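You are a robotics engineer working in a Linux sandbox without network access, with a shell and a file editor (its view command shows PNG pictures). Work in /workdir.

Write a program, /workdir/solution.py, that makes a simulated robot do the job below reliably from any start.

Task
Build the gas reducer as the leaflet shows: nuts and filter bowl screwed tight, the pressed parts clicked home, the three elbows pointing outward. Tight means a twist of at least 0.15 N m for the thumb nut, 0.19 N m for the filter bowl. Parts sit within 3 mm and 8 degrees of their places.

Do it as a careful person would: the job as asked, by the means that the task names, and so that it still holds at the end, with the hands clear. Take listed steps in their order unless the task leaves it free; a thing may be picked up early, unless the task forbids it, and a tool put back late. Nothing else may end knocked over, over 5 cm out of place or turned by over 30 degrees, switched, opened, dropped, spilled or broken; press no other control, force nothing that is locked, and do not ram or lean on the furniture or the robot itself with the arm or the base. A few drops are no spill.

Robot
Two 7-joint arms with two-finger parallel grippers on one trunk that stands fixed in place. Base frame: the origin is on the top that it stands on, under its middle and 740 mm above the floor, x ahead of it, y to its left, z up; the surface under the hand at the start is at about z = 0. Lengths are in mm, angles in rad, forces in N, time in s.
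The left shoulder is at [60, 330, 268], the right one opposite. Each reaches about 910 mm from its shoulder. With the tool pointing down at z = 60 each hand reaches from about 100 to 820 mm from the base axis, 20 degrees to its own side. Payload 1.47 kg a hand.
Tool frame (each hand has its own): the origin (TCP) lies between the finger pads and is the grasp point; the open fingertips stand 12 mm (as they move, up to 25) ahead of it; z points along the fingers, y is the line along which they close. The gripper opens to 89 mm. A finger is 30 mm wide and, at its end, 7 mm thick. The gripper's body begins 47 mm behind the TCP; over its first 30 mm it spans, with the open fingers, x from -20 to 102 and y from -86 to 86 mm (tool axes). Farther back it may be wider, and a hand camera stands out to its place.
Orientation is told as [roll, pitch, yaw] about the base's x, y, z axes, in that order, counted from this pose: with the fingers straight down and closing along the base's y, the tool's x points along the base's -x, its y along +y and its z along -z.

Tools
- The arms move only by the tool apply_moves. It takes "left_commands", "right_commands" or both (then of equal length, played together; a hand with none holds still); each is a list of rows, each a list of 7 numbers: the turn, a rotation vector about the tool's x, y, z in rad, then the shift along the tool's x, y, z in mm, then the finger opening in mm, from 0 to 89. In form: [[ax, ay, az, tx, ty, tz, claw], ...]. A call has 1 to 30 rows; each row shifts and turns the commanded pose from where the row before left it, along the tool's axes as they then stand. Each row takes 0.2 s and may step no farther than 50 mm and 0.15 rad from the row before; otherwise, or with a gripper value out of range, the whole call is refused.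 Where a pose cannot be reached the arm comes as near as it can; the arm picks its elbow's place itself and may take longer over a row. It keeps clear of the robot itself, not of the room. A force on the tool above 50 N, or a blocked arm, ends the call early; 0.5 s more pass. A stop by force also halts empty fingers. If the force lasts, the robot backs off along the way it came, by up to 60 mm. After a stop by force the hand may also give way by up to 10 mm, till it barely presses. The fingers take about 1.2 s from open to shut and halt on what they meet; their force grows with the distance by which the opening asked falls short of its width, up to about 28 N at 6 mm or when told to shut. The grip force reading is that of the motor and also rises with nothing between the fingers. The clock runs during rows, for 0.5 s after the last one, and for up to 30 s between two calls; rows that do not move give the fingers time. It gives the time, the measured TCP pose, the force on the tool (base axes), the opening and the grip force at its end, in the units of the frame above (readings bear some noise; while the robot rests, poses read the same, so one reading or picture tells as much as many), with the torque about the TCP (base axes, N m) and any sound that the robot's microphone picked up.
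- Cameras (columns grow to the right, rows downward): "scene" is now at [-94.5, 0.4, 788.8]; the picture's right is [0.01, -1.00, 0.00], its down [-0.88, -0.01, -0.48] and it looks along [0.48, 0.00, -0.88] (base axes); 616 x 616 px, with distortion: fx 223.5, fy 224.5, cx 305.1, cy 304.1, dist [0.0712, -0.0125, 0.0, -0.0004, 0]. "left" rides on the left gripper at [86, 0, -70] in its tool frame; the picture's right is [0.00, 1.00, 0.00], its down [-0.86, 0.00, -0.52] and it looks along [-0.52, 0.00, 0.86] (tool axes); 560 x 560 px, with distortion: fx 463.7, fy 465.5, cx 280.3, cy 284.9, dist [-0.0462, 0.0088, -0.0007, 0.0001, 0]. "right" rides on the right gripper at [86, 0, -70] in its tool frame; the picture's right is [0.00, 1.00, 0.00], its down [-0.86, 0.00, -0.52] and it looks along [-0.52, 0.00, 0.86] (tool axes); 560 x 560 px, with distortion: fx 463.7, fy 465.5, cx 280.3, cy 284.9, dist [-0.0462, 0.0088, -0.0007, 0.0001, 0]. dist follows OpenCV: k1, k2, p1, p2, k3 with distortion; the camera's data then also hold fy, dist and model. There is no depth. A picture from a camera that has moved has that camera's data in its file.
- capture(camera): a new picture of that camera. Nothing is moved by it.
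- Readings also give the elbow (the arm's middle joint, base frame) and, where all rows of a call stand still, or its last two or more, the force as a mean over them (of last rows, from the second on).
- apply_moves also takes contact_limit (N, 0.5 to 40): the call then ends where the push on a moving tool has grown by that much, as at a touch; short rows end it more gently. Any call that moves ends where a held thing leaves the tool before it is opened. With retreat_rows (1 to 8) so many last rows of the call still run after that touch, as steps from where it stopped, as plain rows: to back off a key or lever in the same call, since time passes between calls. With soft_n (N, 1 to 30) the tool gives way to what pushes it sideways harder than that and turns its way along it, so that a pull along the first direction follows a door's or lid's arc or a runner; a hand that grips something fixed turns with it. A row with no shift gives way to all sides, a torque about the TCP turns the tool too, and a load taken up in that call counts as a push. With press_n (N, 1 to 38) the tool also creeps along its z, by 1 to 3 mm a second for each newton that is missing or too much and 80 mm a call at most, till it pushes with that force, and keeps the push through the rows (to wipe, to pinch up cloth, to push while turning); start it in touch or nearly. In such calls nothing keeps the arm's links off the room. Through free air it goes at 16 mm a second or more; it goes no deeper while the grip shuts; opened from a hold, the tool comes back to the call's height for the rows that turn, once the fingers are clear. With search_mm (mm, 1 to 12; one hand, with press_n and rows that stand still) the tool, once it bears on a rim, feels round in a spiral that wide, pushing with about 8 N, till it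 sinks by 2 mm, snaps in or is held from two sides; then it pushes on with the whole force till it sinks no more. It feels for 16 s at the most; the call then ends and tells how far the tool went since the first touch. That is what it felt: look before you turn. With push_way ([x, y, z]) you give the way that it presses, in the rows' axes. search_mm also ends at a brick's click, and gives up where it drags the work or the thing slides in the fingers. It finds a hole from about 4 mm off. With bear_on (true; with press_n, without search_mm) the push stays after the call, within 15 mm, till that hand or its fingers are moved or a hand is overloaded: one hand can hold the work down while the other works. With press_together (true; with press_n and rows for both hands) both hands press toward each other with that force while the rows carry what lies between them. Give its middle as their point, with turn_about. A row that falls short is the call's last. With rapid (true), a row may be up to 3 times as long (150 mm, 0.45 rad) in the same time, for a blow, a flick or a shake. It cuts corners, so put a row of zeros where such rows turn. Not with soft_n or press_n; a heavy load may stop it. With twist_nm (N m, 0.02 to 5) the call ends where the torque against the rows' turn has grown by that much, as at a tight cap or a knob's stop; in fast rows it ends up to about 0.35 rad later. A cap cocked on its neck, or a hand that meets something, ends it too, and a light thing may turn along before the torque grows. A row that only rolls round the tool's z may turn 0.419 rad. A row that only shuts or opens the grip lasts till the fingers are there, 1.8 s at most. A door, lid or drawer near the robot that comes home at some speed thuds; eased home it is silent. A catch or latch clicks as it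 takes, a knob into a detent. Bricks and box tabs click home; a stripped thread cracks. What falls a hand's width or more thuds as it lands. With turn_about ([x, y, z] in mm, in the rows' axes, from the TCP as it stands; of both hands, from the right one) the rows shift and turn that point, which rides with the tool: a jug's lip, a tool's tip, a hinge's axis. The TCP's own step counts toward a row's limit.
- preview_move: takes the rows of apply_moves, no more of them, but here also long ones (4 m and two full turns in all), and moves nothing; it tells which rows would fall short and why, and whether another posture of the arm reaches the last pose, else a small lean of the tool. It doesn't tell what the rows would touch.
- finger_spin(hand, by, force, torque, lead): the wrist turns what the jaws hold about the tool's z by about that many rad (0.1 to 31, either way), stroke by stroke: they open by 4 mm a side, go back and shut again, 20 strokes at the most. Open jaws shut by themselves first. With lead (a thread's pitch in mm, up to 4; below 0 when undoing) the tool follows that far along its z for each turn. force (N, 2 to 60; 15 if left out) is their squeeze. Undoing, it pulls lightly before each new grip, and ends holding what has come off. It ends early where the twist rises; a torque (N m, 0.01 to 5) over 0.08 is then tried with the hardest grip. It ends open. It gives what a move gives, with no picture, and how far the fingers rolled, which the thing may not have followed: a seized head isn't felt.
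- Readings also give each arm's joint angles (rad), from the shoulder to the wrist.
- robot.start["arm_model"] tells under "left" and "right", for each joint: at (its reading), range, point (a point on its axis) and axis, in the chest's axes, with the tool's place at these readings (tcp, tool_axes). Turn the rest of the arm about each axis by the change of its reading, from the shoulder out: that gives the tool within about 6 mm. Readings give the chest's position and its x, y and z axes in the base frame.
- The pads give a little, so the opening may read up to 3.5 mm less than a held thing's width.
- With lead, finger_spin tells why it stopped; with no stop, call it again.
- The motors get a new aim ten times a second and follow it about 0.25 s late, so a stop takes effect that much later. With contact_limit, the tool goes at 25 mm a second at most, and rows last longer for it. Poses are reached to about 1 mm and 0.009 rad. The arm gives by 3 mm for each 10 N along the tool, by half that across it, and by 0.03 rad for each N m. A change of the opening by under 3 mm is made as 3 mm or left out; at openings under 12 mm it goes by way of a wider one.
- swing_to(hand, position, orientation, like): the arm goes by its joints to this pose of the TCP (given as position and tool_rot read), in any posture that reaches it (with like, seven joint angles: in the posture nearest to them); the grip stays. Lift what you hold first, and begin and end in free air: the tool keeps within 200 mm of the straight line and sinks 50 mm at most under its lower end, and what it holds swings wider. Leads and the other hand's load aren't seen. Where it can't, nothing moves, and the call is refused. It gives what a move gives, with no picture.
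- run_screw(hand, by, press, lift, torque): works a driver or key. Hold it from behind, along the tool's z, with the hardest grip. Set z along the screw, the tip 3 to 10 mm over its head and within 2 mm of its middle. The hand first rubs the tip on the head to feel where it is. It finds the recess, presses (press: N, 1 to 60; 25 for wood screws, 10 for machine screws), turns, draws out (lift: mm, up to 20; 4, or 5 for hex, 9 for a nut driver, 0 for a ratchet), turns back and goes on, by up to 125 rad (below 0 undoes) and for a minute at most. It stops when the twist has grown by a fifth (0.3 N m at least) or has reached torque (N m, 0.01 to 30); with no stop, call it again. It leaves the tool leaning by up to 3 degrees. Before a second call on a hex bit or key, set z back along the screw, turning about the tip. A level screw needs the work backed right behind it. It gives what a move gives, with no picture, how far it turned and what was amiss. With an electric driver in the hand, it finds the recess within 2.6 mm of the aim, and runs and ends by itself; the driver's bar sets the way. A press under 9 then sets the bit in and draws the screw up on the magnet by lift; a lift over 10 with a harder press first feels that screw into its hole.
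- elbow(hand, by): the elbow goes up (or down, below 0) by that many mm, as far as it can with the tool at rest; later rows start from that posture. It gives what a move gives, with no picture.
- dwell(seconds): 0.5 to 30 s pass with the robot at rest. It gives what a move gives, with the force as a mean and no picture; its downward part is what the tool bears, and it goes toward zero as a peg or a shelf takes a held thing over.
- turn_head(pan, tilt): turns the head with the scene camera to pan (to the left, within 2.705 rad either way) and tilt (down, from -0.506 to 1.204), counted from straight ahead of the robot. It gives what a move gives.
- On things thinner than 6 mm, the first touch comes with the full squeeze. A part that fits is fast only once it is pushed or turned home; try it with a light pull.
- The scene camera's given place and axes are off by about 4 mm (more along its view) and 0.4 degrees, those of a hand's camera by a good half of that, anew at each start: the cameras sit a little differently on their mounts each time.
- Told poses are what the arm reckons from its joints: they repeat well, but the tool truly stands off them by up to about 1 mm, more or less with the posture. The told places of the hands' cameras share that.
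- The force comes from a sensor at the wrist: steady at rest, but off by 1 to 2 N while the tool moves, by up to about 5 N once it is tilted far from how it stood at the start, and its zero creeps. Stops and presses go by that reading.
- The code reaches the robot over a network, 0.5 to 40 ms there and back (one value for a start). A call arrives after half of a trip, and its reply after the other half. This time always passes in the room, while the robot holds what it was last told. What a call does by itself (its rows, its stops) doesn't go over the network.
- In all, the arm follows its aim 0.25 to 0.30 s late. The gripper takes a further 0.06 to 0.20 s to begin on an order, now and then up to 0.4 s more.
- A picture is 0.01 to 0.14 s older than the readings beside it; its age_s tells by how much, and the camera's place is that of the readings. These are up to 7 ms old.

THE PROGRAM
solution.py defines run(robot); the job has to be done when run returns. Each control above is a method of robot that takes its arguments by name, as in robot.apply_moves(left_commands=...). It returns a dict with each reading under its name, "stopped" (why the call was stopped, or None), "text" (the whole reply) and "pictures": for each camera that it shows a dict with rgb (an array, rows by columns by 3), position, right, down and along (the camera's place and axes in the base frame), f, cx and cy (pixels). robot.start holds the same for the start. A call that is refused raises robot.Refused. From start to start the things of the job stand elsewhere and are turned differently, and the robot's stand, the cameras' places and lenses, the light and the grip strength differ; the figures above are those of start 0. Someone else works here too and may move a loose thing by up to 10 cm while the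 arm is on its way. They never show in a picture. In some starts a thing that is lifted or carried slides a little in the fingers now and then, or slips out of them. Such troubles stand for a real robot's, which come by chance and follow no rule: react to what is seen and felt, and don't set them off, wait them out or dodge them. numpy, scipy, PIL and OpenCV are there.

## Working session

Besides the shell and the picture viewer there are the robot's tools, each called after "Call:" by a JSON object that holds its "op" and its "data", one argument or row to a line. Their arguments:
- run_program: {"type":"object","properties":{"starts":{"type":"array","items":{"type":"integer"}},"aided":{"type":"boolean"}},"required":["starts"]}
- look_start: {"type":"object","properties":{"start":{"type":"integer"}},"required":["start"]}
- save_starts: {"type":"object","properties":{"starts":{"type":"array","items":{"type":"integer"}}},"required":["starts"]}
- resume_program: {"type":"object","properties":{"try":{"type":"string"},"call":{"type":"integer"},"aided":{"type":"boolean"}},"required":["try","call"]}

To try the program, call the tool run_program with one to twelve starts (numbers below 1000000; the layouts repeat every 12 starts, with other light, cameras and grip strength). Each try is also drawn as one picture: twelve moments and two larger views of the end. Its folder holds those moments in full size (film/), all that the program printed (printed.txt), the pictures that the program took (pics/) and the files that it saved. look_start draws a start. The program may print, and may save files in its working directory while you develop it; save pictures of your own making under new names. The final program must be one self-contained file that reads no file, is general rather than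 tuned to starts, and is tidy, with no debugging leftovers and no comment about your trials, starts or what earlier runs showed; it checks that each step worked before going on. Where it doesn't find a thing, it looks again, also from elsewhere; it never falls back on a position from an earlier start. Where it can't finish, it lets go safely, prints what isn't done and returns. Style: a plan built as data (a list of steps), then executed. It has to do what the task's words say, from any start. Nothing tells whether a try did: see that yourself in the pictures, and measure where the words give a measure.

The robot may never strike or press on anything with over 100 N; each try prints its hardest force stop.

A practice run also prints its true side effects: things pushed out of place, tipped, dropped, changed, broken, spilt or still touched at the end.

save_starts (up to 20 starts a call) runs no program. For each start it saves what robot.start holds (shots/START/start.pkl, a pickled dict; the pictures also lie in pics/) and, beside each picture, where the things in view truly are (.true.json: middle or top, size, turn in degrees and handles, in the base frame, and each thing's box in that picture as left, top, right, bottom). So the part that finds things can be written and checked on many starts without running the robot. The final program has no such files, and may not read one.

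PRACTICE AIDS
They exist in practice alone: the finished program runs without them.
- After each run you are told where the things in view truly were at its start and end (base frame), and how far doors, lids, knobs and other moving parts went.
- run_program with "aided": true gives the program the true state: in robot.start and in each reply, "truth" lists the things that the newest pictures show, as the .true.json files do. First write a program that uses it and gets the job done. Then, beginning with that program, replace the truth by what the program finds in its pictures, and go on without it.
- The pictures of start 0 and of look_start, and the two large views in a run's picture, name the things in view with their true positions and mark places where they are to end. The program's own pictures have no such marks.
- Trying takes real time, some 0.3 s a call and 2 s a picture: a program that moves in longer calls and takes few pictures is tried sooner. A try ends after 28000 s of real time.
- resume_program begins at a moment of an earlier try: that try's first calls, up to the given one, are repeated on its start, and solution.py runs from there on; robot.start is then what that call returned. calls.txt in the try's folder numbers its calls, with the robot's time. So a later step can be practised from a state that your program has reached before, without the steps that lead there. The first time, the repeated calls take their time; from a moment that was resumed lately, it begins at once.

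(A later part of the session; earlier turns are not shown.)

```bash
cd /workdir && cat dev/src/20_view.py dev/src/30_models.py
```

```text
# ---------------------------------------------------------------- pictures

LENS_PLACE = vec(86, 0, -70)
LENS_WAY = unit(vec(-0.52, 0, 0.86))
LENS_TILT = angle_between(LENS_WAY, EZ)
TONES = np.array([(1 / 3, 1 / 3, 1 / 3), (1.5, -1.5, 0), (0.5, 0.5, -1)], np.float32)  # lightness, red, yellow

# Each colour runs from shade to glare through these tints (see View.tints).
COLOURS = {
    "wood": [(-1.1, 0.02, 0.03), (0, 0, 0), (0.25, -0.02, -0.03)],
    "brass": [(-1.9, 0.25, 0.6), (-1, 0.22, 0.85), (-0.6, 0.07, 0.48), (0.2, 0.05, 0.44), (0.45, -0.13, 0.2),
              (0.55, -0.16, -0.2)],
    "yellow": [(-0.5, 0.1, 1.2), (0, 0.06, 1.1), (0.1, 0.05, 0.8), (0.3, 0, 0.5)],
    "green": [(-1.2, -0.45, 0.1), (-0.4, -0.66, 0.12), (0, -0.4, -0.08)],
    "red": [(-1.3, 0.6, -0.15), (-0.7, 0.8, -0.12), (-0.6, 0.6, -0.18), (-0.2, 0.4, -0.2)],
    "orange": [(-1.3, 0.5, 0.5), (-0.8, 0.33, 0.2), (0.1, 0.3, 0.18), (0.4, 0.08, 0.06), (0.5, -0.14, -0.14)],
    "blue": [(-1.7, -0.35, -0.5), (-0.7, -0.52, -0.65), (-0.6, -0.36, -0.48), (-0.1, -0.3, -0.42)],
    "grey": [(-0.9, -0.14, -0.23), (0.55, -0.17, -0.26)],
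    "black": [(-2.1, -0.1, -0.17), (-0.7, -0.15, -0.27)],
    "slate": [(-1.4, -0.16, -0.26), (-0.3, -0.19, -0.3)],
    "white": [(-0.2, -0.13, -0.19), (0.5, -0.14, -0.22)],
}
TINT_SPREAD, TINT_LEAST, TINT_MOST = vec(0.36, 0.06, 0.09), vec(-2.6, -1, -0.9), vec(1, 1.2, 1.7)


def tint_cells(tints):
    cells = (np.clip(tints, TINT_LEAST, TINT_MOST) - TINT_LEAST) * (3 / TINT_SPREAD)
    return tuple(np.moveaxis(cells.round().astype(np.int16), -1, 0))


@lru_cache(maxsize=None)
def likeness_table(colour):
    line = np.array(COLOURS[colour], float)
    elsewhere = np.ones(np.add(tint_cells(TINT_MOST), 1), bool)
    elsewhere[tint_cells(spread(line[:-1], line[1:], 0.01)[0])] = False
    return np.exp(-(ndimage.distance_transform_edt(elsewhere) / 5) ** 3).astype(np.float32)


def viewpoint(target, distance, yaw, tilt=LENS_TILT):
    """The tool pose from which the hand's camera has the target in the middle of its picture."""
    R = attitude(yaw, tilt)
    return Pose(target - R @ (LENS_PLACE + LENS_WAY * distance), R)


@dataclass
class Mount:
    """How a camera truly sits, in the frame in which it is told to sit, and how it shows the table's wood."""
    error: Pose = field(default_factory=Pose)
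    wood: tuple = (5.0, 0.16, 0.28)


class View:
    def __init__(self, picture, mount, tool=None, opening=None):
        self.rgb = np.ascontiguousarray(picture["rgb"], np.uint8)
        u, _, v = np.linalg.svd(np.array([picture[name] for name in ("right", "down", "along")], float).T)
        self.told = Pose(picture["position"], u @ v)
        self.focal = vec(picture["f"], picture.get("fy", picture["f"]))
        self.centre = vec(picture["cx"], picture["cy"])
        self.dist = np.array(picture.get("dist", np.zeros(5)), float)
        self.size = vec(*self.rgb.shape[1::-1])
        self.mount, self.tool, self.opening = mount, tool, opening

    @property
    def pose(self):
        return self.told @ self.mount.error

    def within(self, frame):
        """The same picture, with its camera placed in another frame."""
        view = copy.copy(self)
        view.told, view.tool = frame.inv @ self.told, frame.inv @ self.tool
        return view

    def pixels(self, local):
        depth = np.maximum(local[..., 2], 1.0)
        x, y = np.clip(local[..., 0] / depth, -1.6, 1.6), np.clip(local[..., 1] / depth, -1.6, 1.6)
        k1, k2, p1, p2, k3 = self.dist
        r = x * x + y * y
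        gain = 1 + r * (k1 + r * (k2 + r * k3))
        bent = (x * gain + 2 * p1 * x * y + p2 * (r + 2 * x * x), y * gain + p1 * (r + 2 * y * y) + 2 * p2 * x * y)
        return np.stack(bent, -1) * self.focal + self.centre

    def project(self, points):
        return self.pixels(self.pose.inv(points))

    def rays(self, pixels):
        ideal = (np.asarray(pixels, float).reshape(-1, 1, 2) - self.centre) / self.focal
        flat = cv2.undistortPoints(ideal, np.eye(3), self.dist)[:, 0]
        return unit(np.c_[flat, np.ones(len(flat))]) @ self.pose.R.T

    def on_level(self, pixels, height=0.0):
        rays, eye = self.rays(pixels), self.pose.p
        return eye + rays * ((height - eye[2]) / np.minimum(rays[:, 2:], -1e-3))

    @cached_property
    def soft(self):
        return cv2.GaussianBlur(self.rgb.astype(np.float32), (0, 0), 0.6)

    @cached_property
    def tints(self):
        """Lightness, red over green and green over blue: logarithms, counted from those of the table's wood."""
        red, green, blue = np.log(cv2.GaussianBlur(self.soft, (0, 0), 0.6) + 8).transpose(2, 0, 1)
        tints = np.dstack([green, red - green, green - blue])
        wooden = (np.abs(tints - (5.0, 0.16, 0.28)) < (0.7, 0.1, 0.1)).all(2)
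        if wooden.mean() > 0.08:
            self.mount.wood = np.median(tints[wooden], axis=0)
        return tint_cells(tints - self.mount.wood)

    def likeness(self, colour):
        return likeness_table(colour)[self.tints]

    def covered(self, pieces, margin):
        """A mask of the pixels within the margin of any of the (piece, pose) pairs."""
        mask = np.zeros(self.rgb.shape[:2], np.uint8)
        for piece, pose in pieces:
            local = (self.pose.inv @ pose)(piece.dots)
            local = local[(np.abs(local[:, :2]) < 1.6 * local[:, 2:]).all(1)]
            if len(local) > 2:
                cv2.fillConvexPoly(mask, cv2.convexHull(self.pixels(local).round().astype(np.int32)), 1)
        return cv2.dilate(mask, np.ones((2 * margin + 1,) * 2)) > 0

    @property
    def fingers(self):
        return [(finger_shape(round(self.opening * 2) / 2, 0.9), self.tool)] if self.tool else []

    def sample(self, image, pixels):
        if not pixels.size:
            return np.zeros(pixels.shape[:-1] + image.shape[2:])
        flat = pixels.reshape(-1, pixels.shape[-2], 2).astype(np.float32)
        values = cv2.remap(image, flat, None, cv2.INTER_LINEAR, borderMode=cv2.BORDER_REPLICATE)
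        return values.reshape(pixels.shape[:-1] + image.shape[2:])

    def sees(self, points, things=()):
        """Which points are in the picture and hidden neither by the fingers nor by the (shape, pose) pairs."""
        pixels = self.project(points)
        seen = ((pixels > 3) & (pixels < self.size - 4)).all(1) & (self.pose.inv(points)[:, 2] > 20)
        for shape, pose in [*things, *self.fingers]:
            back = pose.inv
            seen[seen] = ~shape.hides(back(self.pose.p), back(points[seen]))
        return seen

    def contour(self, shape, pose, others=()):
        """The indices of the shape's edge points that show as an outline or a crease."""
        sight = unit(pose.inv(self.pose.p) - shape.points)
        left, right = (sight * shape.left).sum(1) > 0, (sight * shape.right).sum(1) > 0
        picks = np.flatnonzero((left != right) | (shape.sharp & left))
        return picks[self.sees(pose(shape.points[picks]), [(shape, pose), *others])]

    def edge_profiles(self, points, ways, reach):
        """The strength of the picture's edges across each projected edge point, in steps of half a pixel."""
        pixels = self.project(points)
        along = self.project(points + ways * 0.1) - pixels
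        scale = np.linalg.norm(along, axis=1) * 10
        along = unit(along)
        across = along[:, ::-1] * (-1, 1)
        offsets = np.arange(-round(reach * 2) - 2, round(reach * 2) + 3) / 2
        lines = pixels[:, None] + across[:, None] * offsets[:, None]
        rgb = sum(self.sample(self.soft, lines + along[:, None] * s) for s in (-1.3, 0, 1.3)) / 3
        level = ndimage.uniform_filter1d(rgb, 15, axis=1, mode="nearest")[:, 1:-1] + 18
        change = ((rgb[:, 2:] - rgb[:, :-2]) / level) @ TONES.T
        return pixels, across, scale, offsets[1:-1], np.linalg.norm(change, axis=2)

    def match(self, shape, pose, picks, reach):
        """Pairs the picked edge points with the likeliest edge of the picture within reach."""
        points = shape.points[picks]
        pixels, across, scale, offsets, strength = self.edge_profiles(pose(points), shape.ways[picks] @ pose.R.T, reach)
        before, here, after = strength[:, :-2], strength[:, 1:-1], strength[:, 2:]
        liking = np.sqrt(here) * ((here >= before) & (here > after)) * np.exp(-(offsets[1:-1] / reach) ** 2)
        rows, best = np.arange(len(points)), liking.argmax(1)
        a, b, c = before[rows, best], here[rows, best], after[rows, best]
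        shift = offsets[1:-1][best] + np.clip(0.25 * (a - c) / np.minimum(a - 2 * b + c, -1e-9), -0.25, 0.25)
        trust = np.clip((b - 0.015) / 0.06, 0, 1) * (liking[rows, best] > 0)
        return Matches(self, points, pixels + across * shift[:, None], across, trust, shape.lengths[picks] * scale)


@dataclass
class Matches:
    view: View
    points: np.ndarray
    pixels: np.ndarray
    across: np.ndarray
    trust: np.ndarray
    lengths: np.ndarray

    def misses(self, pose, error):
        local = ((self.view.pose @ error).inv @ pose)(self.points)
        return ((self.view.pixels(local) - self.pixels) * self.across).sum(1)


@dataclass
class Fit:
    pose: Pose
    score: float
    shown: float


def fit(shape, pose, views, freedom, reaches=(8, 5, 3, 2), others=(), axes=None, mount=None):
    """Lays the shape's edges on those of the pictures.

    freedom is how far the pose is expected to be off: three shifts and three turns along the given axes.
    With mount, that camera's place on the hand is corrected as well. The score is the share of edges found.
    """
    axes = np.eye(3) if axes is None else axes
    sigma = np.r_[freedom, (3, 3, 3, 0.005, 0.005, 0.005) if mount else np.zeros(6)]
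    free = np.flatnonzero(sigma)
    total = np.zeros(len(free))

    def moved(step):
        d = np.zeros(12)
        d[free] = step * sigma[free]
        there = pose.turned(axes @ d[3:6], pose(shape.middle)).shifted(axes @ d[:3])
        return there, Pose(d[6:9], turn(d[9:]))

    def misses(step):
        return np.concatenate([m.misses(*moved(step)) for m in matches])

    for reach in reaches:
        picks = [view.contour(shape, pose, others) for view in views]
        if sum(map(len, picks)) < 6:
            return Fit(pose, 0.0, 0.0)
        for _ in range(2):
            matches = [view.match(shape, pose, pick, reach) for view, pick in zip(views, picks)]
            trust, lengths = (np.concatenate([getattr(m, name) for m in matches]) for name in ("trust", "lengths"))
            step = np.zeros(len(free))
            left = miss = misses(step)
            if not len(free):
                break
            J = np.stack([misses(row * 1e-3) - miss for row in np.eye(len(free))], 1) / 1e-3
            for _ in range(4):
                weight = 0.1 * trust * lengths / (1 + (left / (0.3 * reach)) ** 2) ** 2
                step = -np.linalg.solve((J.T * weight) @ J + np.eye(len(free)), (J.T * weight) @ miss + total)
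                left = miss + J @ step
            total += step
            pose, error = moved(step)
            if mount:
                mount.error = mount.error @ error
    return Fit(pose, float((trust * lengths * np.exp(-(left / 1.4) ** 2)).sum() / lengths.sum()), float(lengths.sum()))


# ---------------------------------------------------------------- what stands on the table

# The body's frame: origin on the table under the middle of its rim, x toward the leaflet, y toward the filter.
STUDS = [(38.8, 38.8), (-38.8, -38.8), (-38.8, 38.8), (38.8, -38.8)]
INLET_PORT, SENSOR_PORT, GAS_PORT = (71.75, 18.8), (71.75, -17.0), (-71.7, 0.0)
WATER_PORTS = [(21.9, -79.6), (-21.9, -79.6)]
VALVE_SEAT, FORKS, FILTER_POST = (0.0, 16.9), (0.0, -12.0), (0.0, 87.4)
PLATE_TOP, PORT_TOP, RIM_TOP = 6.4, 40.8, 58.5

BODY = Shape(
    brick("blue", -91.5, 91.5, -111.4, 121.3, 0, PLATE_TOP),
    *(rod("grey", 8, PLATE_TOP, 12, x, y, drawn=False) for x in (-79, 79) for y in (-99, 109)),
    rod("grey", 44, PLATE_TOP, 29.5, drawn=False),
    lathe("grey", [(0, 30), (47.65, 30), (47.65, RIM_TOP), (38.2, RIM_TOP), (36.7, 57), (36.7, 53.75),
                   (30.7, 53.75), (30.7, 30.1), (0, 30.1)]),
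    *(rod("grey", 10.35, PLATE_TOP, RIM_TOP, *stud) for stud in STUDS),
    *(rod("grey", 2.9, RIM_TOP, 72, *stud, bevel=1) for stud in STUDS),
    *(brick("grey", 7.05 * side, 12.9 * side, -19.9, -4.1, 30.1, 45.8, drawn=False) for side in (-1, 1)),
    *(brick("grey", 7.05 * side, 12.9 * side, y, y + 3.4, 45.8, 52.6) for side in (-1, 1) for y in (-19.9, -7.5)),
    lathe("brass", [(11.85, 30.1), (11.85, 35.7), (7.7, 35.7), (6.45, 34.2), (6.45, 30.1)], *VALVE_SEAT),
    *(lathe("grey", [(11.15, 29), (11.15, PORT_TOP), (7.15, PORT_TOP), (5.85, 39.2), (5.85, 29)], *port)
      for port in (INLET_PORT, SENSOR_PORT, GAS_PORT, *WATER_PORTS)),
    *(brick("grey", *sides, PLATE_TOP, 29, drawn=False) for sides in
      ((-34.35, 34.35, -91.5, -35), (-83.2, -35, -12.7, 12.7), (35, 84.7, -30.9, 30.9), (-18.4, 18.4, 35, 87.4))),
    brick("brass", -8, 8, 107, 119, 10, 26, drawn=False),
    rod("grey", 20.95, PLATE_TOP, 32, *FILTER_POST),
    rod("brass", 14.6, 32, 37.8, *FILTER_POST, bevel=1),
    rod("grey", 3.75, 37.8, 75.5, *FILTER_POST, bevel=1.3),
    spacing=3)

BLOCK_TOP = 14.0
BLOCK_HOLES = [(25.8, 0), (-25.8, 0), (25.8, 57.3), (-25.8, 57.3), (-25.8, -57.3)]
BLOCK = Shape(brick("slate", -51.6, 51.6, -90, 90, 0, BLOCK_TOP),
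              *(lathe("slate", [(8, BLOCK_TOP), (5.85, BLOCK_TOP), (5.85, 5)], *hole) for hole in BLOCK_HOLES),
              spacing=3)

LEAFLET = Shape(wedge("white", 0, 150, 210, 0, 262), spacing=7)

ARM_FOOT = Shape(rod("white", 66, 0, 15), rod("white", 52, 15, 200), rod("white", 95, 200, 330),
                 brick("white", -95, 0, -25, 25, 0, 60), spacing=6)
# The robot keeps its hands out of these two: the room round each arm's foot, and round the other arm's shoulder.
FOOT_ZONE = Shape(*ARM_FOOT.pieces[::3], rod("white", 68, 100, 330),
                  lathe("white", [(52, 0), (64, 17), (71.5, 35), (73.5, 52), (73.5, 86), (70, 108), (62, 125)], 13, 0),
                  spacing=3)
SHOULDER_ZONE = Shape(lathe("white", [(68, 170), (112, 215), (112, 320), (68, 365)]), spacing=6)
ARM_LINK = Shape(lathe("white", [(80 * np.sin(a), -80 * np.cos(a)) for a in yaws(12)[:7]], sides=12), spacing=15)
HEAD_POLE = Shape(rod("grey", 51, 0, 60), rod("slate", 34, 60, 85), brick("slate", -35, 74, -27, 27, 85, 120),
                  rod("slate", 26, 0, 420).at(Pose((5, 0, 110), turn(EY * -0.35))), spacing=5)

ALONG_X, ALONG_Y = turn(EY * np.pi / 2), turn(EX * np.pi / 2)


def stem(colour):
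    return lathe(colour, [(0, 0), (4.3, 0), (5.4, 1.1), (5.4, 9)])


def elbow(colour, barb):
    return Shape(stem(colour), rod(colour, 9.1, 9, 32.9, bevel=2.2),
                 rod(colour, barb, 6, 30.2, bevel=0.8).at(Pose((0, 0, 22.8), ALONG_X)))


@dataclass
class Pinch:
    """Where the pads may close on a part: round its middle, along way (or any way across a round part)."""
    middle: tuple
    width: float
    depth: float  # how far the pads may reach past the middle
    way: tuple = None
    aside: float = 0.0  # how far from the pads' centre line the part is to sit
    squeeze: float = 8.0  # by how much the opening asked falls short of the width


@dataclass(eq=False)
class Kind:
    """A sort of part. Its frame is that of the assembly: z up, origin in the middle of the underside."""
    name: str
    shape: Shape
    pinches: list
    folds: int = 0  # how often it looks the same in one turn about z; 0 for a round part
    lies: bool = False  # whether it is likelier to lie than to stand
    reversible: bool = False  # whether either end may be up

    @cached_property
    def rests(self):
        """The turns in which it can lie on a table, one for each steady side."""
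        planes = ConvexHull(self.shape.corners).equations
        centre = self.shape.weight_centre
        heights = -planes @ np.r_[centre, 1]
        feet = centre + planes[:, :3] * heights[:, None]
        steady = (np.c_[feet, np.ones(len(feet))] @ planes.T).max(1) < 0.01
        downs = []
        for down in planes[steady, :3][np.argsort(heights[steady])]:
            if self.folds != 1:
                down = turn(EZ * (wrap(heading(down), 2 * np.pi / (self.folds or 1e6)) - heading(down))) @ down
            if all(angle_between(down, other) > 0.5 for other in downs) and not (self.reversible and down[2] > 0.5):
                downs.append(down)
        return [swing(down, -EZ) if down[2] < 0.9999 else DOWN for down in downs]

    def usual(self, rest):
        return abs(rest[2, 2]) < 0.3 and abs(rest[2, 0]) < (0.5 if self.folds else 2) if self.lies else rest[2, 2] > 0.99


BUNG = Kind("inlet bung", Shape(stem("yellow"), rod("yellow", 8.75, 9, 24, bevel=1)),
            [Pinch((0, 0, 21), 17.5, 6.5, squeeze=17.5), Pinch((0, 0, 12), 24, 6, (0, 0, 1))], lies=True)
SENSOR = Kind("temperature sensor",
              Shape(stem("brass"), rod("brass", 8.6, 9, 15), rod("green", 7.8, 15, 34.8, bevel=1.2)),
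              [Pinch((0, 0, 27), 15.6, 6.5), Pinch((0, 0, 17.4), 34.8, 6, (0, 0, 1))], lies=True)
PIN = Kind("valve pin", Shape(rod("black", 5.85, 0, 2), rod("brass", 5.85, 2, 14.5, bevel=1)),
           [Pinch((0, 0, 11), 11.7, 3.8), Pinch((0, 0, 11), 11.7, 3.8, aside=4.6)])
LEVER = Kind("valve lever", Shape(brick("orange", -7.9, 36, -5.1, 5.1, 0, 7.5),
                                  rod("grey", 2.2, -13.8, 13.8).at(Pose((0, 0, 2.6), ALONG_Y))),
             [Pinch((24, 0, 4.5), 10.2, 3.3, (0, 1, 0)), Pinch((14.05, 0, 4.5), 43.9, 3.3, (1, 0, 0))], folds=1)
DIAPHRAGM = Kind("diaphragm", Shape(lathe("red", [(0, 0), (35.75, 0), (35.75, 2.2), (21.6, 2.2)]),
                                    rod("grey", 21.6, 2.2, 4), rod("grey", 8.35, 4, 22, bevel=1.5)),
                 [Pinch((0, 0, 15), 16.7, 7)])
SPRING = Kind("main spring", Shape(tube("blue", 9.3, 12.15, 0, 29.7)), [Pinch((0, 0, 21), 24.3, 9)], reversible=True)
SPRING_SEAT = Kind("spring seat", Shape(rod("brass", 7.8, 0, 5), rod("brass", 12.4, 5, 14, bevel=1.1)),
                   [Pinch((0, 0, 10), 24.9, 4.5)])
COVER = Kind("cover", Shape(lathe("grey", [(0, 0), (46.8, 0), (46.8, 6.3), (31.7, 6.3), (18.6, 17), (18.6, 43),
                                           (17.6, 44), (0, 44)]), rod("brass", 6.8, 44, 53, bevel=1),
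                            *(tube("grey", 3.45, 10.2, 0, 6.3, *stud) for stud in STUDS),
                            *(wedge("grey", -45, -18, 1.3, 6.3, 22).at(flat_pose(0, 0, 0, yaw)) for yaw in yaws(4))),
             [Pinch((0, 0, 33), 37.4, 12, way) for way in ((1, 1, 0), (1, -1, 0))], folds=4)
NUT = Kind("thumb nut", Shape(lathe("brass", [(3.1, 6), (3.1, 0), (6.2, 0), (6.2, 2.9), (9.3, 2.9), (10.05, 3.7),
                                              (10.05, 12.4), (9.3, 13.2), (3.1, 13.2), (3.1, 6)])),
           [Pinch((0, 0, 9), 20.1, 4.8)])
CAP = Kind("adjuster cap", Shape(lathe("red", [(0, 9), (7.2, 9), (7.2, 0), (10.3, 0), (10.3, 11.9), (9, 13.2),
                                               (0, 13.2)])), [Pinch((0, 0, 8), 20.7, 5.5)])
ELEMENT = Kind("filter element", Shape(tube("grey", 4.6, 11.8, 0, 1.5), lathe("brass", [(11.5, 1.5), (11.5, 24.5)]),
                                       tube("grey", 4.6, 11.8, 24.5, 26)), [Pinch((0, 0, 18), 23.8, 8)], reversible=True)
MAGNET = Kind("ring magnet", Shape(tube("black", 4.6, 10.4, 0, 10)), [Pinch((0, 0, 6), 20.7, 4.3)], reversible=True)
BOWL = Kind("filter bowl", Shape(lathe("brass", [(0, 46), (15.2, 46), (15.2, 0), (18.75, 0), (18.75, 48.1),
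                                                 (16.85, 50), (0, 50)])), [Pinch((0, 0, 37), 37.5, 12)], lies=True)
GAS_ELBOW, WATER_ELBOW = (
    Kind(name, elbow(colour, barb), [Pinch((0, 0, 24), 18.2, 10, (0, 1, 0)), Pinch((10.55, 0, 23.5), 39.3, 7, (1, 0, 0))],
         folds=1, lies=True) for name, colour, barb in (("gas elbow", "brass", 5.35), ("water elbow", "black", 6.65)))
KINDS = (BUNG, SENSOR, PIN, LEVER, DIAPHRAGM, SPRING, SPRING_SEAT, COVER, NUT, CAP, ELEMENT, MAGNET, BOWL,
         GAS_ELBOW, WATER_ELBOW)
```

```bash
cd /workdir && cat dev/src/35_scan.py; cat dev/dry.py dev/harness.py dev/sub.py dev/build.sh
```

```text
# ---------------------------------------------------------------- finding things in a picture

@dataclass(eq=False)
class Part:
    kind: Kind
    pose: Pose
    odds: dict = field(default_factory=dict)  # how well each kind matches what was seen, 1 for the best
    whole: bool = True
    view: View = None

    @property
    def thing(self):
        return self.kind.shape, self.pose

    @property
    def middle(self):
        return self.pose(self.kind.shape.middle)

    def overlaps(self, other):
        return norm((self.middle - other.middle)[:2]) < 0.6 * (self.kind.shape.radius + other.kind.shape.radius)


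def pieces_of(things):
    return [(piece, pose) for shape, pose in things for piece in shape.pieces]


def table_outline(view):
    """The corners of the wooden top."""
    grid = np.stack(np.meshgrid(np.arange(-300, 1100, 5), np.arange(-1200, 1200, 5), 0.0), -1)[:, :, 0]
    wood = ndimage.binary_opening(view.sample(view.likeness("wood"), view.project(grid)) > 0.6, iterations=3)
    labels, count = ndimage.label(wood)
    if not count:
        return None
    largest = labels == np.bincount(labels[wood]).argmax()
    return cv2.boxPoints(cv2.minAreaRect(grid[largest][:, :2].astype(np.float32)))


def floor_under(point, fixtures):
    """The height of what a loose part at this point lies on."""
    for shape, pose in fixtures:
        ground = shape.pieces[0].corners.reshape(-1, 3)
        x, y, _ = pose.inv(point)
        if shape in (BODY, BLOCK) and (ground.min(0)[:2] < (x, y)).all() and ((x, y) < ground.max(0)[:2]).all():
            return float(ground[:, 2].max())
    return 0.0


def refit(kind, pose, views, reaches, others=(), rocking=0.0):
    """Fits a part that rests on something; with rocking it may also stand higher, lower or aslant."""
    spins = kind.folds or abs(pose.axis[2]) < 0.98
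    freedom = (5, 5, rocking * 20, rocking, rocking, 0.2 if spins else 0)
    return fit(kind.shape, pose, views, freedom, reaches, others)


class Scan:
    """A picture set against what is known to be in it; screens hide the table, fixtures may have parts on them."""

    def __init__(self, view, outline, screens, fixtures=()):
        self.view, self.fixtures = view, list(fixtures)
        self.open = self.on_table(outline) & ~view.covered(pieces_of([*screens, *view.fingers]), 6 if view.tool else 2)
        self.open[[0, -1]] = self.open[:, [0, -1]] = False
        self.backdrop = view.likeness("wood")
        pieces = pieces_of(fixtures)
        for colour in {piece.colour for piece, _ in pieces}:
            there = view.covered([(piece, pose) for piece, pose in pieces if piece.colour == colour], 3)
            alike = ("grey", "black", "white", colour)
            self.backdrop = np.maximum(self.backdrop, there * np.minimum(sum(map(view.likeness, alike)), 1))
        self.gain = lru_cache(maxsize=None)(self.gain)

    def on_table(self, outline):
        columns, rows = (np.arange(1.5, size, 4) for size in self.view.size)
        points = self.view.on_level(np.stack(np.meshgrid(columns, rows), -1))[:, :2] - outline.mean(0)
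        sides = np.diff(outline[:3], axis=0)
        inside = (np.abs(points @ unit(sides).T) < np.linalg.norm(sides, axis=1) / 2 - 12).all(1)
        return np.kron(inside.reshape(len(rows), -1), np.ones((4, 4), bool))

    def shows(self, points, margin=4):
        """Which points are in plain sight, with so many pixels to spare."""
        room = cv2.distanceTransform(self.open.astype(np.uint8), cv2.DIST_L2, 3)
        return (self.view.sample(room, self.view.project(points)) > margin) & self.view.sees(points, self.fixtures)

    def gain(self, colour):
        """How much better this colour accounts for each pixel than what is known."""
        return (0.8 * self.view.likeness(colour) + 0.2 - self.backdrop) * self.open

    def placings(self, shape, turns, near, reach, floor=0.0):
        """For each turn of the shape: the area that it accounts for at best within reach, and its pose there."""
        view = self.view
        points, normals, colours, _ = shape.patches
        centre, eye = view.project(near[None])[0], view.pose.p
        cell = shape.spacing * 1.3
        step = cell * view.focal[0] / view.pose.inv(vec(*near[:2], shape.half[2]))[2]
        half, slide = int(shape.radius * 1.5 / cell) + 1, int(reach / cell) + 1
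        offsets = np.arange(-half - slide, half + slide + 1) * step
        grid = np.stack(np.meshgrid(offsets, offsets), -1) + centre
        gains = [sum(view.sample(self.gain(colour), grid + np.multiply(shift, step)) / 4
                     for shift in itertools.product((-0.25, 0.25), repeat=2)) for colour in shape.palette]
        for R in turns:
            height = shape.resting(R, near, floor)(shape.middle)[2]
            pose = shape.resting(R, eye + (near - eye) * (height - eye[2]) / (near[2] - eye[2]), floor)
            facing = ((pose.inv(eye) - points) * normals).sum(1) > 0
            local = (view.pose.inv @ pose)(points[facing])
            order = np.argsort(-local[:, 2])
            i, j = np.clip(((view.pixels(local[order]) - centre) / step).round().astype(int) + half, 0, 2 * half).T
            stamp = np.full((2 * half + 1,) * 2, -1)
            stamp[j, i] = colours[facing][order]
            areas = sum(cv2.matchTemplate(gain, np.float32(stamp == k), cv2.TM_CCORR) for k, gain in enumerate(gains))
            _, area, _, place = cv2.minMaxLoc(areas)
            middle = view.on_level(centre + np.subtract(place, slide) * step, height)[0]
            yield area * cell ** 2, shape.resting(R, middle, floor)

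    def worth(self, shape, pose):
        """The area that the shape accounts for in this pose, and the area that it shows."""
        points, normals, colours, areas = shape.patches
        areas = areas * (unit(pose.inv(self.view.pose.p) - points) * normals).sum(1)
        shown = areas > 0
        shown[shown] = self.view.sees(pose(points[shown]), [(shape, pose), *self.fixtures])
        pixels = self.view.project(pose(points[shown]))
        gains = sum(self.view.sample(self.gain(name), pixels) * (colours[shown] == k)
                    for k, name in enumerate(shape.palette))
        return float(gains @ areas[shown]), float(areas[shown].sum())

    def locate(self, shape, places):
        """The fit of a large thing that stands roughly square to the robot and near one of the places."""
        turns = [turn(EZ * yaw) for yaw in np.linspace(-0.6, 0.6, 13)]
        hits = [max(self.placings(shape, turns[::3], place, 110), key=first) for place in places]
        fits = []
        for _, pose in sorted(hits, key=first)[-6:]:
            area, pose = max(self.placings(shape, turns, pose(shape.middle), 40), key=first)
            found = fit(shape, pose, [self.view], (15, 15, 0, 0, 0, 0.1), (5, 3, 2))
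            fits.append((area * found.score ** 2, found))
        return max(fits, key=first)[1]

    def identify(self, blob, kinds):
        """The part that best accounts for a patch of pixels, if any does."""
        view = self.view
        pixels = np.argwhere(blob)[:, ::-1]
        near = view.on_level(pixels.mean(0), 10)[0]
        floor = floor_under(near, self.fixtures)
        scale = view.focal[0] / view.pose.inv(near)[2]
        area, reach = len(pixels) / scale ** 2, np.ptp(pixels, axis=0).max() / scale / 2 + 6
        hits = []
        for kind in kinds:
            alike = np.max([self.gain(colour)[blob] for colour in kind.shape.palette], 0).mean()
            if alike < 0.33 or kind.shape.radius ** 2 > 6 * area:
                continue
            for rest in kind.rests:
                headings = yaws(24)
                if abs(rest[2, 2]) > 0.99:
                    headings = headings / kind.folds if kind.folds else [0]
                turns = [turn(EZ * yaw) @ rest for yaw in headings]
                usual = kind.usual(rest)
                found = sorted(self.placings(kind.shape, turns, near, reach, floor), key=first, reverse=True)
                other_way = [hit for hit in found if norm(rotvec(hit[1].R.T @ found[0][1].R)) > 2.5]
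                hits += [(worth * (1 if usual else 0.88), kind, pose, usual) for worth, pose in found[:1] + other_way[:1]]
        hits.sort(key=first, reverse=True)
        fits = []
        for rough, kind, pose, usual in hits[:8]:
            if rough > max(0.72 * hits[0][0], 25):
                found = refit(kind, pose, [view], (2 + 2 * scale, 2 + scale, 2), self.fixtures)
                worth, shown = self.worth(kind.shape, found.pose)
                if worth > 0.3 * shown and found.score > 0.25:
                    fits.append((worth * (0.3 + found.score) * (1 if usual else 0.88), kind, found.pose))
        if not fits:
            return None
        best, kind, pose = max(fits, key=first)
        odds = {other: worth / best for worth, other, _ in sorted(fits, key=first)}
        return Part(kind, pose, odds, bool(self.open[ndimage.binary_dilation(blob, iterations=4)].all()))

    def parts(self, kinds):
        colours = {colour for kind in kinds for colour in kind.shape.palette}
        strange = cv2.GaussianBlur(np.max([self.gain(colour) for colour in colours], 0), (0, 0), 1.2)
        left, found = strange > 0.3, []
        least = 25 * (self.view.focal[0] / self.view.pose.p[2]) ** 2
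        for _ in range(30):
            labels, count = ndimage.label(left)
            sizes = np.bincount(labels[left], minlength=1)
            if sizes.max() < least:
                break
            blob = labels == sizes.argmax()
            part = self.identify(blob, kinds)
            taken = self.view.covered(pieces_of([part.thing]), 3) if part else blob
            if part and (taken & blob).any():
                found.append(part)
                for colour in colours:
                    self.gain(colour)[taken] = 0
            left &= ~(taken if (taken & blob).any() else blob)
        return found


"""Dry run of the planner: no pictures, no physics."""
exec(open('/workdir/dev/tools.py').read())
VERB='-v' in sys.argv
def dbg(*a):
    if VERB or a[0] in('move','no move'): LOG.append(' '.join(map(str,a)))
LOG=[]
def send(self,rows,**o):
    poses=[];aim=self.aim
    for r in rows: aim=aim@Pose(r[3:6],turn(r[:3]));poses.append(aim)
    for p in poses:
        q=self.chain.solve(self.q,p)
        if q is not None: self.q=q
    self.pose=self.aim=aim;self.width=self.claw
    return dict(stopped=None,text='')
Arm.send=send;Arm.permits=lambda s,*l:True;Arm.look=lambda s:'view'
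def tidy(s):
    like=s.chain.solve(s.q,s.pose,tidy=40)
    if like is not None: s.q=like
Arm.tidy_elbow=tidy
class Dry(Job):
    def find(s,kind,near):
        p=min((p for p in s.loose if p.kind is kind),key=lambda p:norm(p.middle-near),default=None)
        if not p: raise Trouble('missing')
        if not any(s.watch(p.middle,d,without=p) for d in(205,270)): raise Trouble('cannot watch')
        return p
    def pick(s,part,move):
        a,g=move.arm,move.grasp;s.tried.append((a,g.tool));a.claw=g.opening;a.travel(move.path);a.line(g.tool);a.grip(g.pinch.width)
        a.load=Part(part.kind,squared(g.tool.inv@part.pose,g.pinch));s.loose.remove(part);a.line(g.lifted)
    def check_hold(s,a): pass
    def sight_body(s,*a): pass
    def examine(s,*a): pass
    def still_there(s,*a): LOG.append('DRAG')
    def insert(s,step,m): s.bring(m.arm,m.goal,m.rise);m.arm.line(m.goal@m.arm.load.pose.inv)
    def set_in(s,step):
        Job.set_in(s,step);s.built[step].p[2]=step.seat+step.proud
    def attend(s,step,sw):
        a,w=Job.attend(s,step,sw);LOG.append(f'attend {a.side} open {w.opening:.0f} price {w.price:.1f} room {clearance(placed(hand_balls(round(w.opening)),*[s.body@t for t in w.tools]),s.things(step)):.1f}');return a,w
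    def press(s,step):
        try: Job.press(s,step)
        except Trouble as t:
            if 'click' not in str(t): raise
        s.built[step].p[2]=step.seat
    def screw(s,step):
        try: Job.screw(s,step)
        except AttributeError: s.built[step].p[2]=step.seat;s.busy[0].rise(50)
def dryjob(n,start):
    j=jobof(n,start);j.__class__=Dry
    for a in j.arms: j.park(a)
    return j
def dry(j,tag):
    for step in PLAN:
        LOG.clear();t=time.time();ok=j.carry_out(step)
        moves=[l for l in LOG if l.startswith('move')]
        if not ok or VERB or len(moves)>1 or 'DRAG' in LOG or time.time()-t>15 or sum('attend' in l for l in LOG)>2:
            print(tag,step.kind.name,'OK' if ok else 'FAILED',f'{time.time()-t:.0f}s',' | '.join(l.split(' tries')[0] for l in LOG),flush=True)
        if not ok: j.built[step]=step.at(step.seat)
def why(self, goal, things, then=(), start=None, outline=None):
    pose, q = start or (self.aim, self.q); out=[]
    outline = self.outline() if outline is None else outline
    ends, things = placed(outline, pose, goal), [*things, self.chain.neighbour]
    room, height = clearance(ends, things, 16) - 1.5, min(lowest(ends) - 2, TRAVEL_HEIGHT)
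    onward, crowding = through([goal, *then]), self.chain.crowding([pose, goal]) + 4
    for path in self.chain.arcs(pose, goal, 0):
        swept = placed(outline, *through([pose] + path, step=14)); track = self.chain.follow(q, path + onward)
        out.append('C' if (self.chain.crowding(path) > crowding).any() else 'L' if lowest(swept) < height else 'R' if clearance(swept, things, room + 0.1) < room else ('J' if self.chain.follow(q,path) else 'j') if not track else 'K' if not self.chain.keeps_clear(track[::-2], things) else '+')
    return ''.join(out)+f' room {room:.0f} q{q.round(1)} {self.chain.polar(pose).round(1)}->{self.chain.polar(goal).round(1)}'
def trace():
    orig=Arm.routes
    def routes(s,*a,**k):
        got=False
        for r in orig(s,*a,**k): got=True; yield r
        if not got: print('   ',s.side,why(s,*a,**k))
    Arm.routes=routes
if sys.argv[0].endswith('dry.py'):
    for a in sys.argv[1:]:
        if ':' in a: n,s=map(int,a.split(':'));dry(dryjob(n,s),a)


# ================= development harness (not part of the final program)
import pickle as _pk, time as _tm, sys as _sys
np.set_printoptions(precision=2, suppress=True, linewidth=170)
class _Tap:
    def __init__(s, robot):
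        s._r = robot; s.start = robot.start; s.Refused = robot.Refused; s.n = 0; s.shots = []; s.f = open('log.txt', 'w'); s.truth = {}; s.t0=_tm.time(); s.wait=0
    def __getattr__(s, name):
        fn = getattr(s._r, name)
        def call(**kw):
            short = {k: (v if not k.endswith('commands') else (len(v), np.round(np.sum(v, 0)[:6], 2).tolist(), v[-1][6])) for k, v in kw.items()}
            t=_tm.time()
            try: r = fn(**kw)
            except s.Refused as e:
                s.f.write(f'REFUSED {name} {short} {e}\n'); raise
            finally: s.wait+=_tm.time()-t
            s.n += 1
            h = kw.get('hand') or next((k[:-9] for k in kw if k.endswith('_commands')), None)
            extra = [l for l in r['text'].split('\n') if not l.startswith(('left_', 'right_', 'time', 'chest', 'head', 'left joints', 'right joints'))]
            st = ''
            if h and h + '_position' in r:
                st = ' '.join(str(r[h + '_' + k]).replace(' ', '') for k in ('position', 'tool_rot', 'wrist_force', 'moment', 'grip_width', 'grip_force')) + ' q' + str(np.round(r[h + '_joint angles'], 1).tolist()).replace(' ', '')
            if name == 'capture': st = f'#{len(s.shots)}'; extra = []; s.shots.append(dict(n=s.n, cam=kw['camera'], truth=r.get('truth')))
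            s.f.write(f"{s.n} t{r.get('time')} {name} {str(short).replace(' ','').replace('_commands','')} -> {st} {' | '.join(extra)}\n"); s.f.flush()
            return r
        return call
_TAP = None
_look = Arm.look
def _look2(self):
    v = _look(self); v.index = len(_TAP.shots) - 1; v.truth = _TAP.shots[-1]['truth']
    _TAP.shots[-1].update(tool=(self.pose.p, self.pose.R), opening=self.width, q=self.q, mount=(self.mount.error.p, self.mount.error.R), by=_sys._getframe(1).f_code.co_name)
    return v
Arm.look = _look2
_prepare = Job.prepare
def _prepare2(self):
    _prepare(self); P = lambda p: (p.p, p.R)
    _pk.dump(dict(start={k: v for k, v in self.robot.start.items() if k != 'pictures'}, outline=self.outline, fixtures={n: P(self.fixtures[s]) for n, s in (('BODY', BODY), ('BLOCK', BLOCK), ('LEAFLET', LEAFLET)) if s in self.fixtures},
                  loose=[(p.kind.name, P(p.pose), p.whole) for p in self.loose]), open('state.pkl', 'wb'))
Job.prepare = _prepare2
_print = print
def print(*a, quiet=False, sep=" "):
    if _TAP: _TAP.f.write('## ' + ' '.join(map(str, a)) + '\n'); _TAP.f.flush()
    if not quiet: _print(*a, sep=sep)
def dbg(*a): print(*a, quiet=True)
_inner = run
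def run(robot):
    global _TAP
    _TAP = _Tap(robot)
    try: _inner(_TAP)
    finally:
        _pk.dump(_TAP.shots, open('shots.pkl', 'wb')); print(f'real {_tm.time()-_TAP.t0:.0f}s, in calls {_TAP.wait:.0f}s, pictures {len(_TAP.shots)}')
def sub(f,a,b):
    import glob
    f=glob.glob('/workdir/dev/src/'+f+'*')[0]
    s=open(f).read(); assert s.count(a)==1,(f,a,s.count(a)); open(f,'w').write(s.replace(a,b))
#!/bin/bash
# build.sh [experiment.py]: development build with the logging harness
cd /workdir; cat dev/src/*.py $1 dev/harness.py > solution.py; python3 -m py_compile solution.py
```

```bash
cd /workdir && cat dev/tools.py; ls; ls runs 2>/dev/null | tail -30; df -h . | tail -1
```

```text
import glob,pickle,sys,os,json,time
for _f in sorted(glob.glob('/workdir/dev/src/*.py')): exec(compile(open(_f).read(),_f,'exec'))
np.set_printoptions(precision=2,suppress=True,linewidth=170)
def load(f): return pickle.load(open(f,'rb'))
def campose(d):
    U,_,V=np.linalg.svd(np.array([d['right'],d['down'],d['along']]).T); return Pose(d['position'],U@V)
def Kof(d): return np.array([[d['f'],0,d['cx']],[0,d['fy'],d['cy']],[0,0,1]])
def proj(d,P,corr=None):
    C=campose(d) if corr is None else campose(d)@corr
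    X=C.inv(np.reshape(P,(-1,3)));x,y=X[:,0]/X[:,2],X[:,1]/X[:,2];k1,k2,p1,p2,k3=d['dist'];r=x*x+y*y;g=1+r*(k1+r*(k2+r*k3))
    return np.c_[d['f']*(x*g+2*p1*x*y+p2*(r+2*x*x))+d['cx'],d['fy']*(y*g+p1*(r+2*y*y)+2*p2*x*y)+d['cy']]
def ortho(d,o,ex,ey,xr,yr,s=6,step=10,corr=None,gamma=1,label=''):
    xs=np.arange(xr[0],xr[1],1/s);ys=np.arange(yr[1],yr[0],-1/s);X,Y=np.meshgrid(xs,ys)
    uv=proj(d,o+X[...,None]*ex+Y[...,None]*ey,corr).reshape(*X.shape,2).astype(np.float32)
    im=cv2.remap(np.ascontiguousarray(d['rgb'][...,::-1]),uv[...,0],uv[...,1],cv2.INTER_CUBIC)
    im=(255*(im/255.)**gamma).astype(np.uint8);ov=im.copy()
    for x in np.arange(np.ceil(xr[0]/step)*step,xr[1],step): c=int(round((x-xr[0])*s));cv2.line(ov,(c,0),(c,9999),(255,255,0),1)
    for y in np.arange(np.ceil(yr[0]/step)*step,yr[1],step): c=int(round((yr[1]-y)*s));cv2.line(ov,(0,c),(9999,c),(255,255,0),1)
    im=cv2.addWeighted(im,.7,ov,.3,0)
    for x in np.arange(np.ceil(xr[0]/step)*step,xr[1],step): cv2.putText(im,'%g'%x,(int((x-xr[0])*s)+1,im.shape[0]-3),0,.38,(0,0,255),1)
    for y in np.arange(np.ceil(yr[0]/step)*step,yr[1],step): cv2.putText(im,'%g'%y,(1,int((yr[1]-y)*s)-1),0,.38,(0,0,255),1)
    cv2.putText(im,label,(40,14),0,.5,(0,255,255),1)
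    return im
def mont(ims,c=3,o='/tmp/a.png',s=1):
    h=max(i.shape[0] for i in ims);w=max(i.shape[1] for i in ims);c=min(c,len(ims));r=-(-len(ims)//c)
    W=np.zeros((h*r,w*c,3),np.uint8)
    for k,i in enumerate(ims): W[k//c*h:k//c*h+i.shape[0],k%c*w:k%c*w+i.shape[1]]=i
    if s!=1: W=cv2.resize(W,None,fx=s,fy=s,interpolation=cv2.INTER_AREA)
    cv2.imwrite(o,W)
def toolpose(st,h): return Pose(st[h+'_position'],Rotation.from_euler('xyz',st[h+'_tool_rot']).as_matrix()@DOWN)
def rundir(n,start=None):
    return sorted(glob.glob(f'/workdir/runs/{int(n):03d}_start{"*" if start is None else start}'))[0]
class Run:
    def __init__(s,n,start=None):
        s.dir=rundir(n,start); s.shots=load(s.dir+'/shots.pkl')
        s.files=sorted((f for f in glob.glob(s.dir+'/pics/*.png') if not os.path.basename(f).startswith('000_')),key=lambda f:int(os.path.basename(f).split('_')[0]))
        assert len(s.files)==len(s.shots),(len(s.files),len(s.shots))
        s.mounts={h:Mount() for h in('left','right','scene')}
        for sh in s.shots:
            if 'mount' in sh: s.mounts[sh['cam']].error=Pose(*sh['mount']);s.mounts[sh['cam']].zoom=sh.get('zoom',1)
    def pic(s,i):
        d=json.load(open(s.files[i][:-3]+'json'));d['rgb']=cv2.imread(s.files[i])[...,::-1];return d
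    def view(s,i):
        sh=s.shots[i];v=View(s.pic(i),s.mounts[sh['cam']],Pose(*sh['tool']) if 'tool' in sh else None,sh.get('opening'));v.index=i;v.truth=sh['truth'];return v
    def show(s,idx,c=4,sc=.7,o='/tmp/a.png',crop=None,z=1):
        ims=[]
        for i in idx:
            im=cv2.imread(s.files[i])
            if s.shots[i]['cam']!='scene': im=im[::-1,::-1]
            if crop: im=im[crop[1]:crop[3],crop[0]:crop[2]]
            im=cv2.resize(np.ascontiguousarray(im),None,fx=sc,fy=sc,interpolation=cv2.INTER_AREA if sc<1 else cv2.INTER_CUBIC)
            cv2.putText(im,f"{i} {s.shots[i].get('by','')}",(3,14),0,.5,(0,255,255),1);ims.append(im)
        mont(ims,c,o)
def overlay(v,things,z=2,centre=None,half=None,others=(),label='',raw=False):
    im=v.rgb[...,::-1]
    o=np.zeros(2)
    if centre is not None:
        c=v.project(np.array([centre]))[0];o=np.round(c-half);im=cv2.warpAffine(im,np.array([[1,0,-o[0]],[0,1,-o[1]]]),(2*half,2*half))
    im=cv2.resize(np.ascontiguousarray(im),None,fx=z,fy=z,interpolation=cv2.INTER_CUBIC)
    im=(255*(im/255.)**.8).astype(np.uint8)
    for k,(sh,po) in enumerate([] if raw else things):
        i=v.contour(sh,po,[t for j,t in enumerate(things) if j!=k]+list(others))
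        for u in ((v.project(po(sh.points[i]))-o+.5)*z-.5).round().astype(int):
            if 0<=u[0]<im.shape[1] and 0<=u[1]<im.shape[0]: im[u[1]:u[1]+1+(z>1),u[0]:u[0]+1+(z>1)]=[(0,255,0),(255,0,255),(255,255,0)][k%3]
    if v.tool: im=np.ascontiguousarray(im[::-1,::-1])
    cv2.putText(im,label,(3,14),0,.45,(0,0,0),3);cv2.putText(im,label,(3,14),0,.45,(0,255,255),1)
    return im
def vortho(r,i,*a,**k):
    m=r.mounts[r.shots[i]['cam']];d=r.pic(i);return ortho(d,*a,corr=m.error,**k)
def fitparams(make,par,groups,free,reaches=(4,3,2,2),prior=.02):
    """groups: list of (views,pose,others). Fits the named shape parameters."""
    global spread
    par=dict(par);sp=spread
    for reach in reaches:
        log=[]
        def rec(a,b,s):
            p,o,l=sp(a,b,s);log.append((o,((p-a[o])*(b-a)[o]).sum(1)/((b-a)[o]**2).sum(1),l));return p,o,l
        spread=rec;sh=make(**par)
        D=[]
        for k in free:
            it=iter(log)
            def rep(a,b,s):
                o,t,l=next(it);return a[o]+(b-a)[o]*t[:,None],o,l
            spread=rep;D.append((make(**{**par,k:par[k]+.01}).points-sh.points)/.01)
        spread=sp;Js=[];rs=[];ws=[]
        for views,pose,others in groups:
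            for v in views:
                i=v.contour(sh,pose,others);m=v.match(sh,pose,i,reach);r=m.misses(pose,Pose());P=m.points;J=[]
                for d in D: m.points=P+d[i]*.01;J.append((m.misses(pose,Pose())-r)/.01)
                Js.append(np.array(J).T);rs.append(r);ws.append(m.trust*m.lengths)
        J=np.vstack(Js);r=np.concatenate(rs);w0=np.concatenate(ws);left=r
        for _ in range(4):
            w=w0/(1+(left/(.35*reach))**2)**2;st=-np.linalg.solve((J.T*w)@J+np.eye(len(free))*prior*100,(J.T*w)@r);left=r+J@st
        for k,s in zip(free,st): par[k]=round(par[k]+float(s),2)
    return par
def cal0(r):
    B,M=load('/workdir/dev/cal0z.pkl')
    for h in M: r.mounts[h].error=Pose(*M[h][:2])
    return r
KN={k.name:k for k in list(globals().values()) if isinstance(k,Kind)};KN['reducer cover']=COVER
def truths(r):
    T=[]
    for sh in r.shots:
        for t in sh['truth'] or []:
            if not any(t['name']==u['name'] and norm(np.subtract(t['centre'],u['centre']))<5 for u in T): T.append(t)
    return T
class FakeRobot:
    class Refused(Exception): pass
    def __init__(s,start): s.start=start
def jobof(n,start):
    S=load(rundir(n,start)+'/state.pkl');j=Job(FakeRobot(S['start']));j.outline=S['outline']
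    j.fixtures={globals()[k]:Pose(*v) for k,v in S['fixtures'].items()}
    j.loose=[Part(KN[k],Pose(*p),{KN[k]:1.},w) for k,p,w in S['loose']];return j
__pycache__
dev
pics
runs
shots
solution.py
start0
018_start7
019_start7
020_start7
021_start1
021_start10
021_start11
021_start3
021_start5
021_start7
021_start8
021_start9
022_start10
022_start11
022_start5
022_start7
022_start8
023_start24
023_start25
023_start27
023_start29
023_start30
023_start31
023_start32
023_start33
023_start34
023_start35
024_start2
025_start2
026_start2
027_start27
/dev/vda        252G  3.1G   79G   4% /
```

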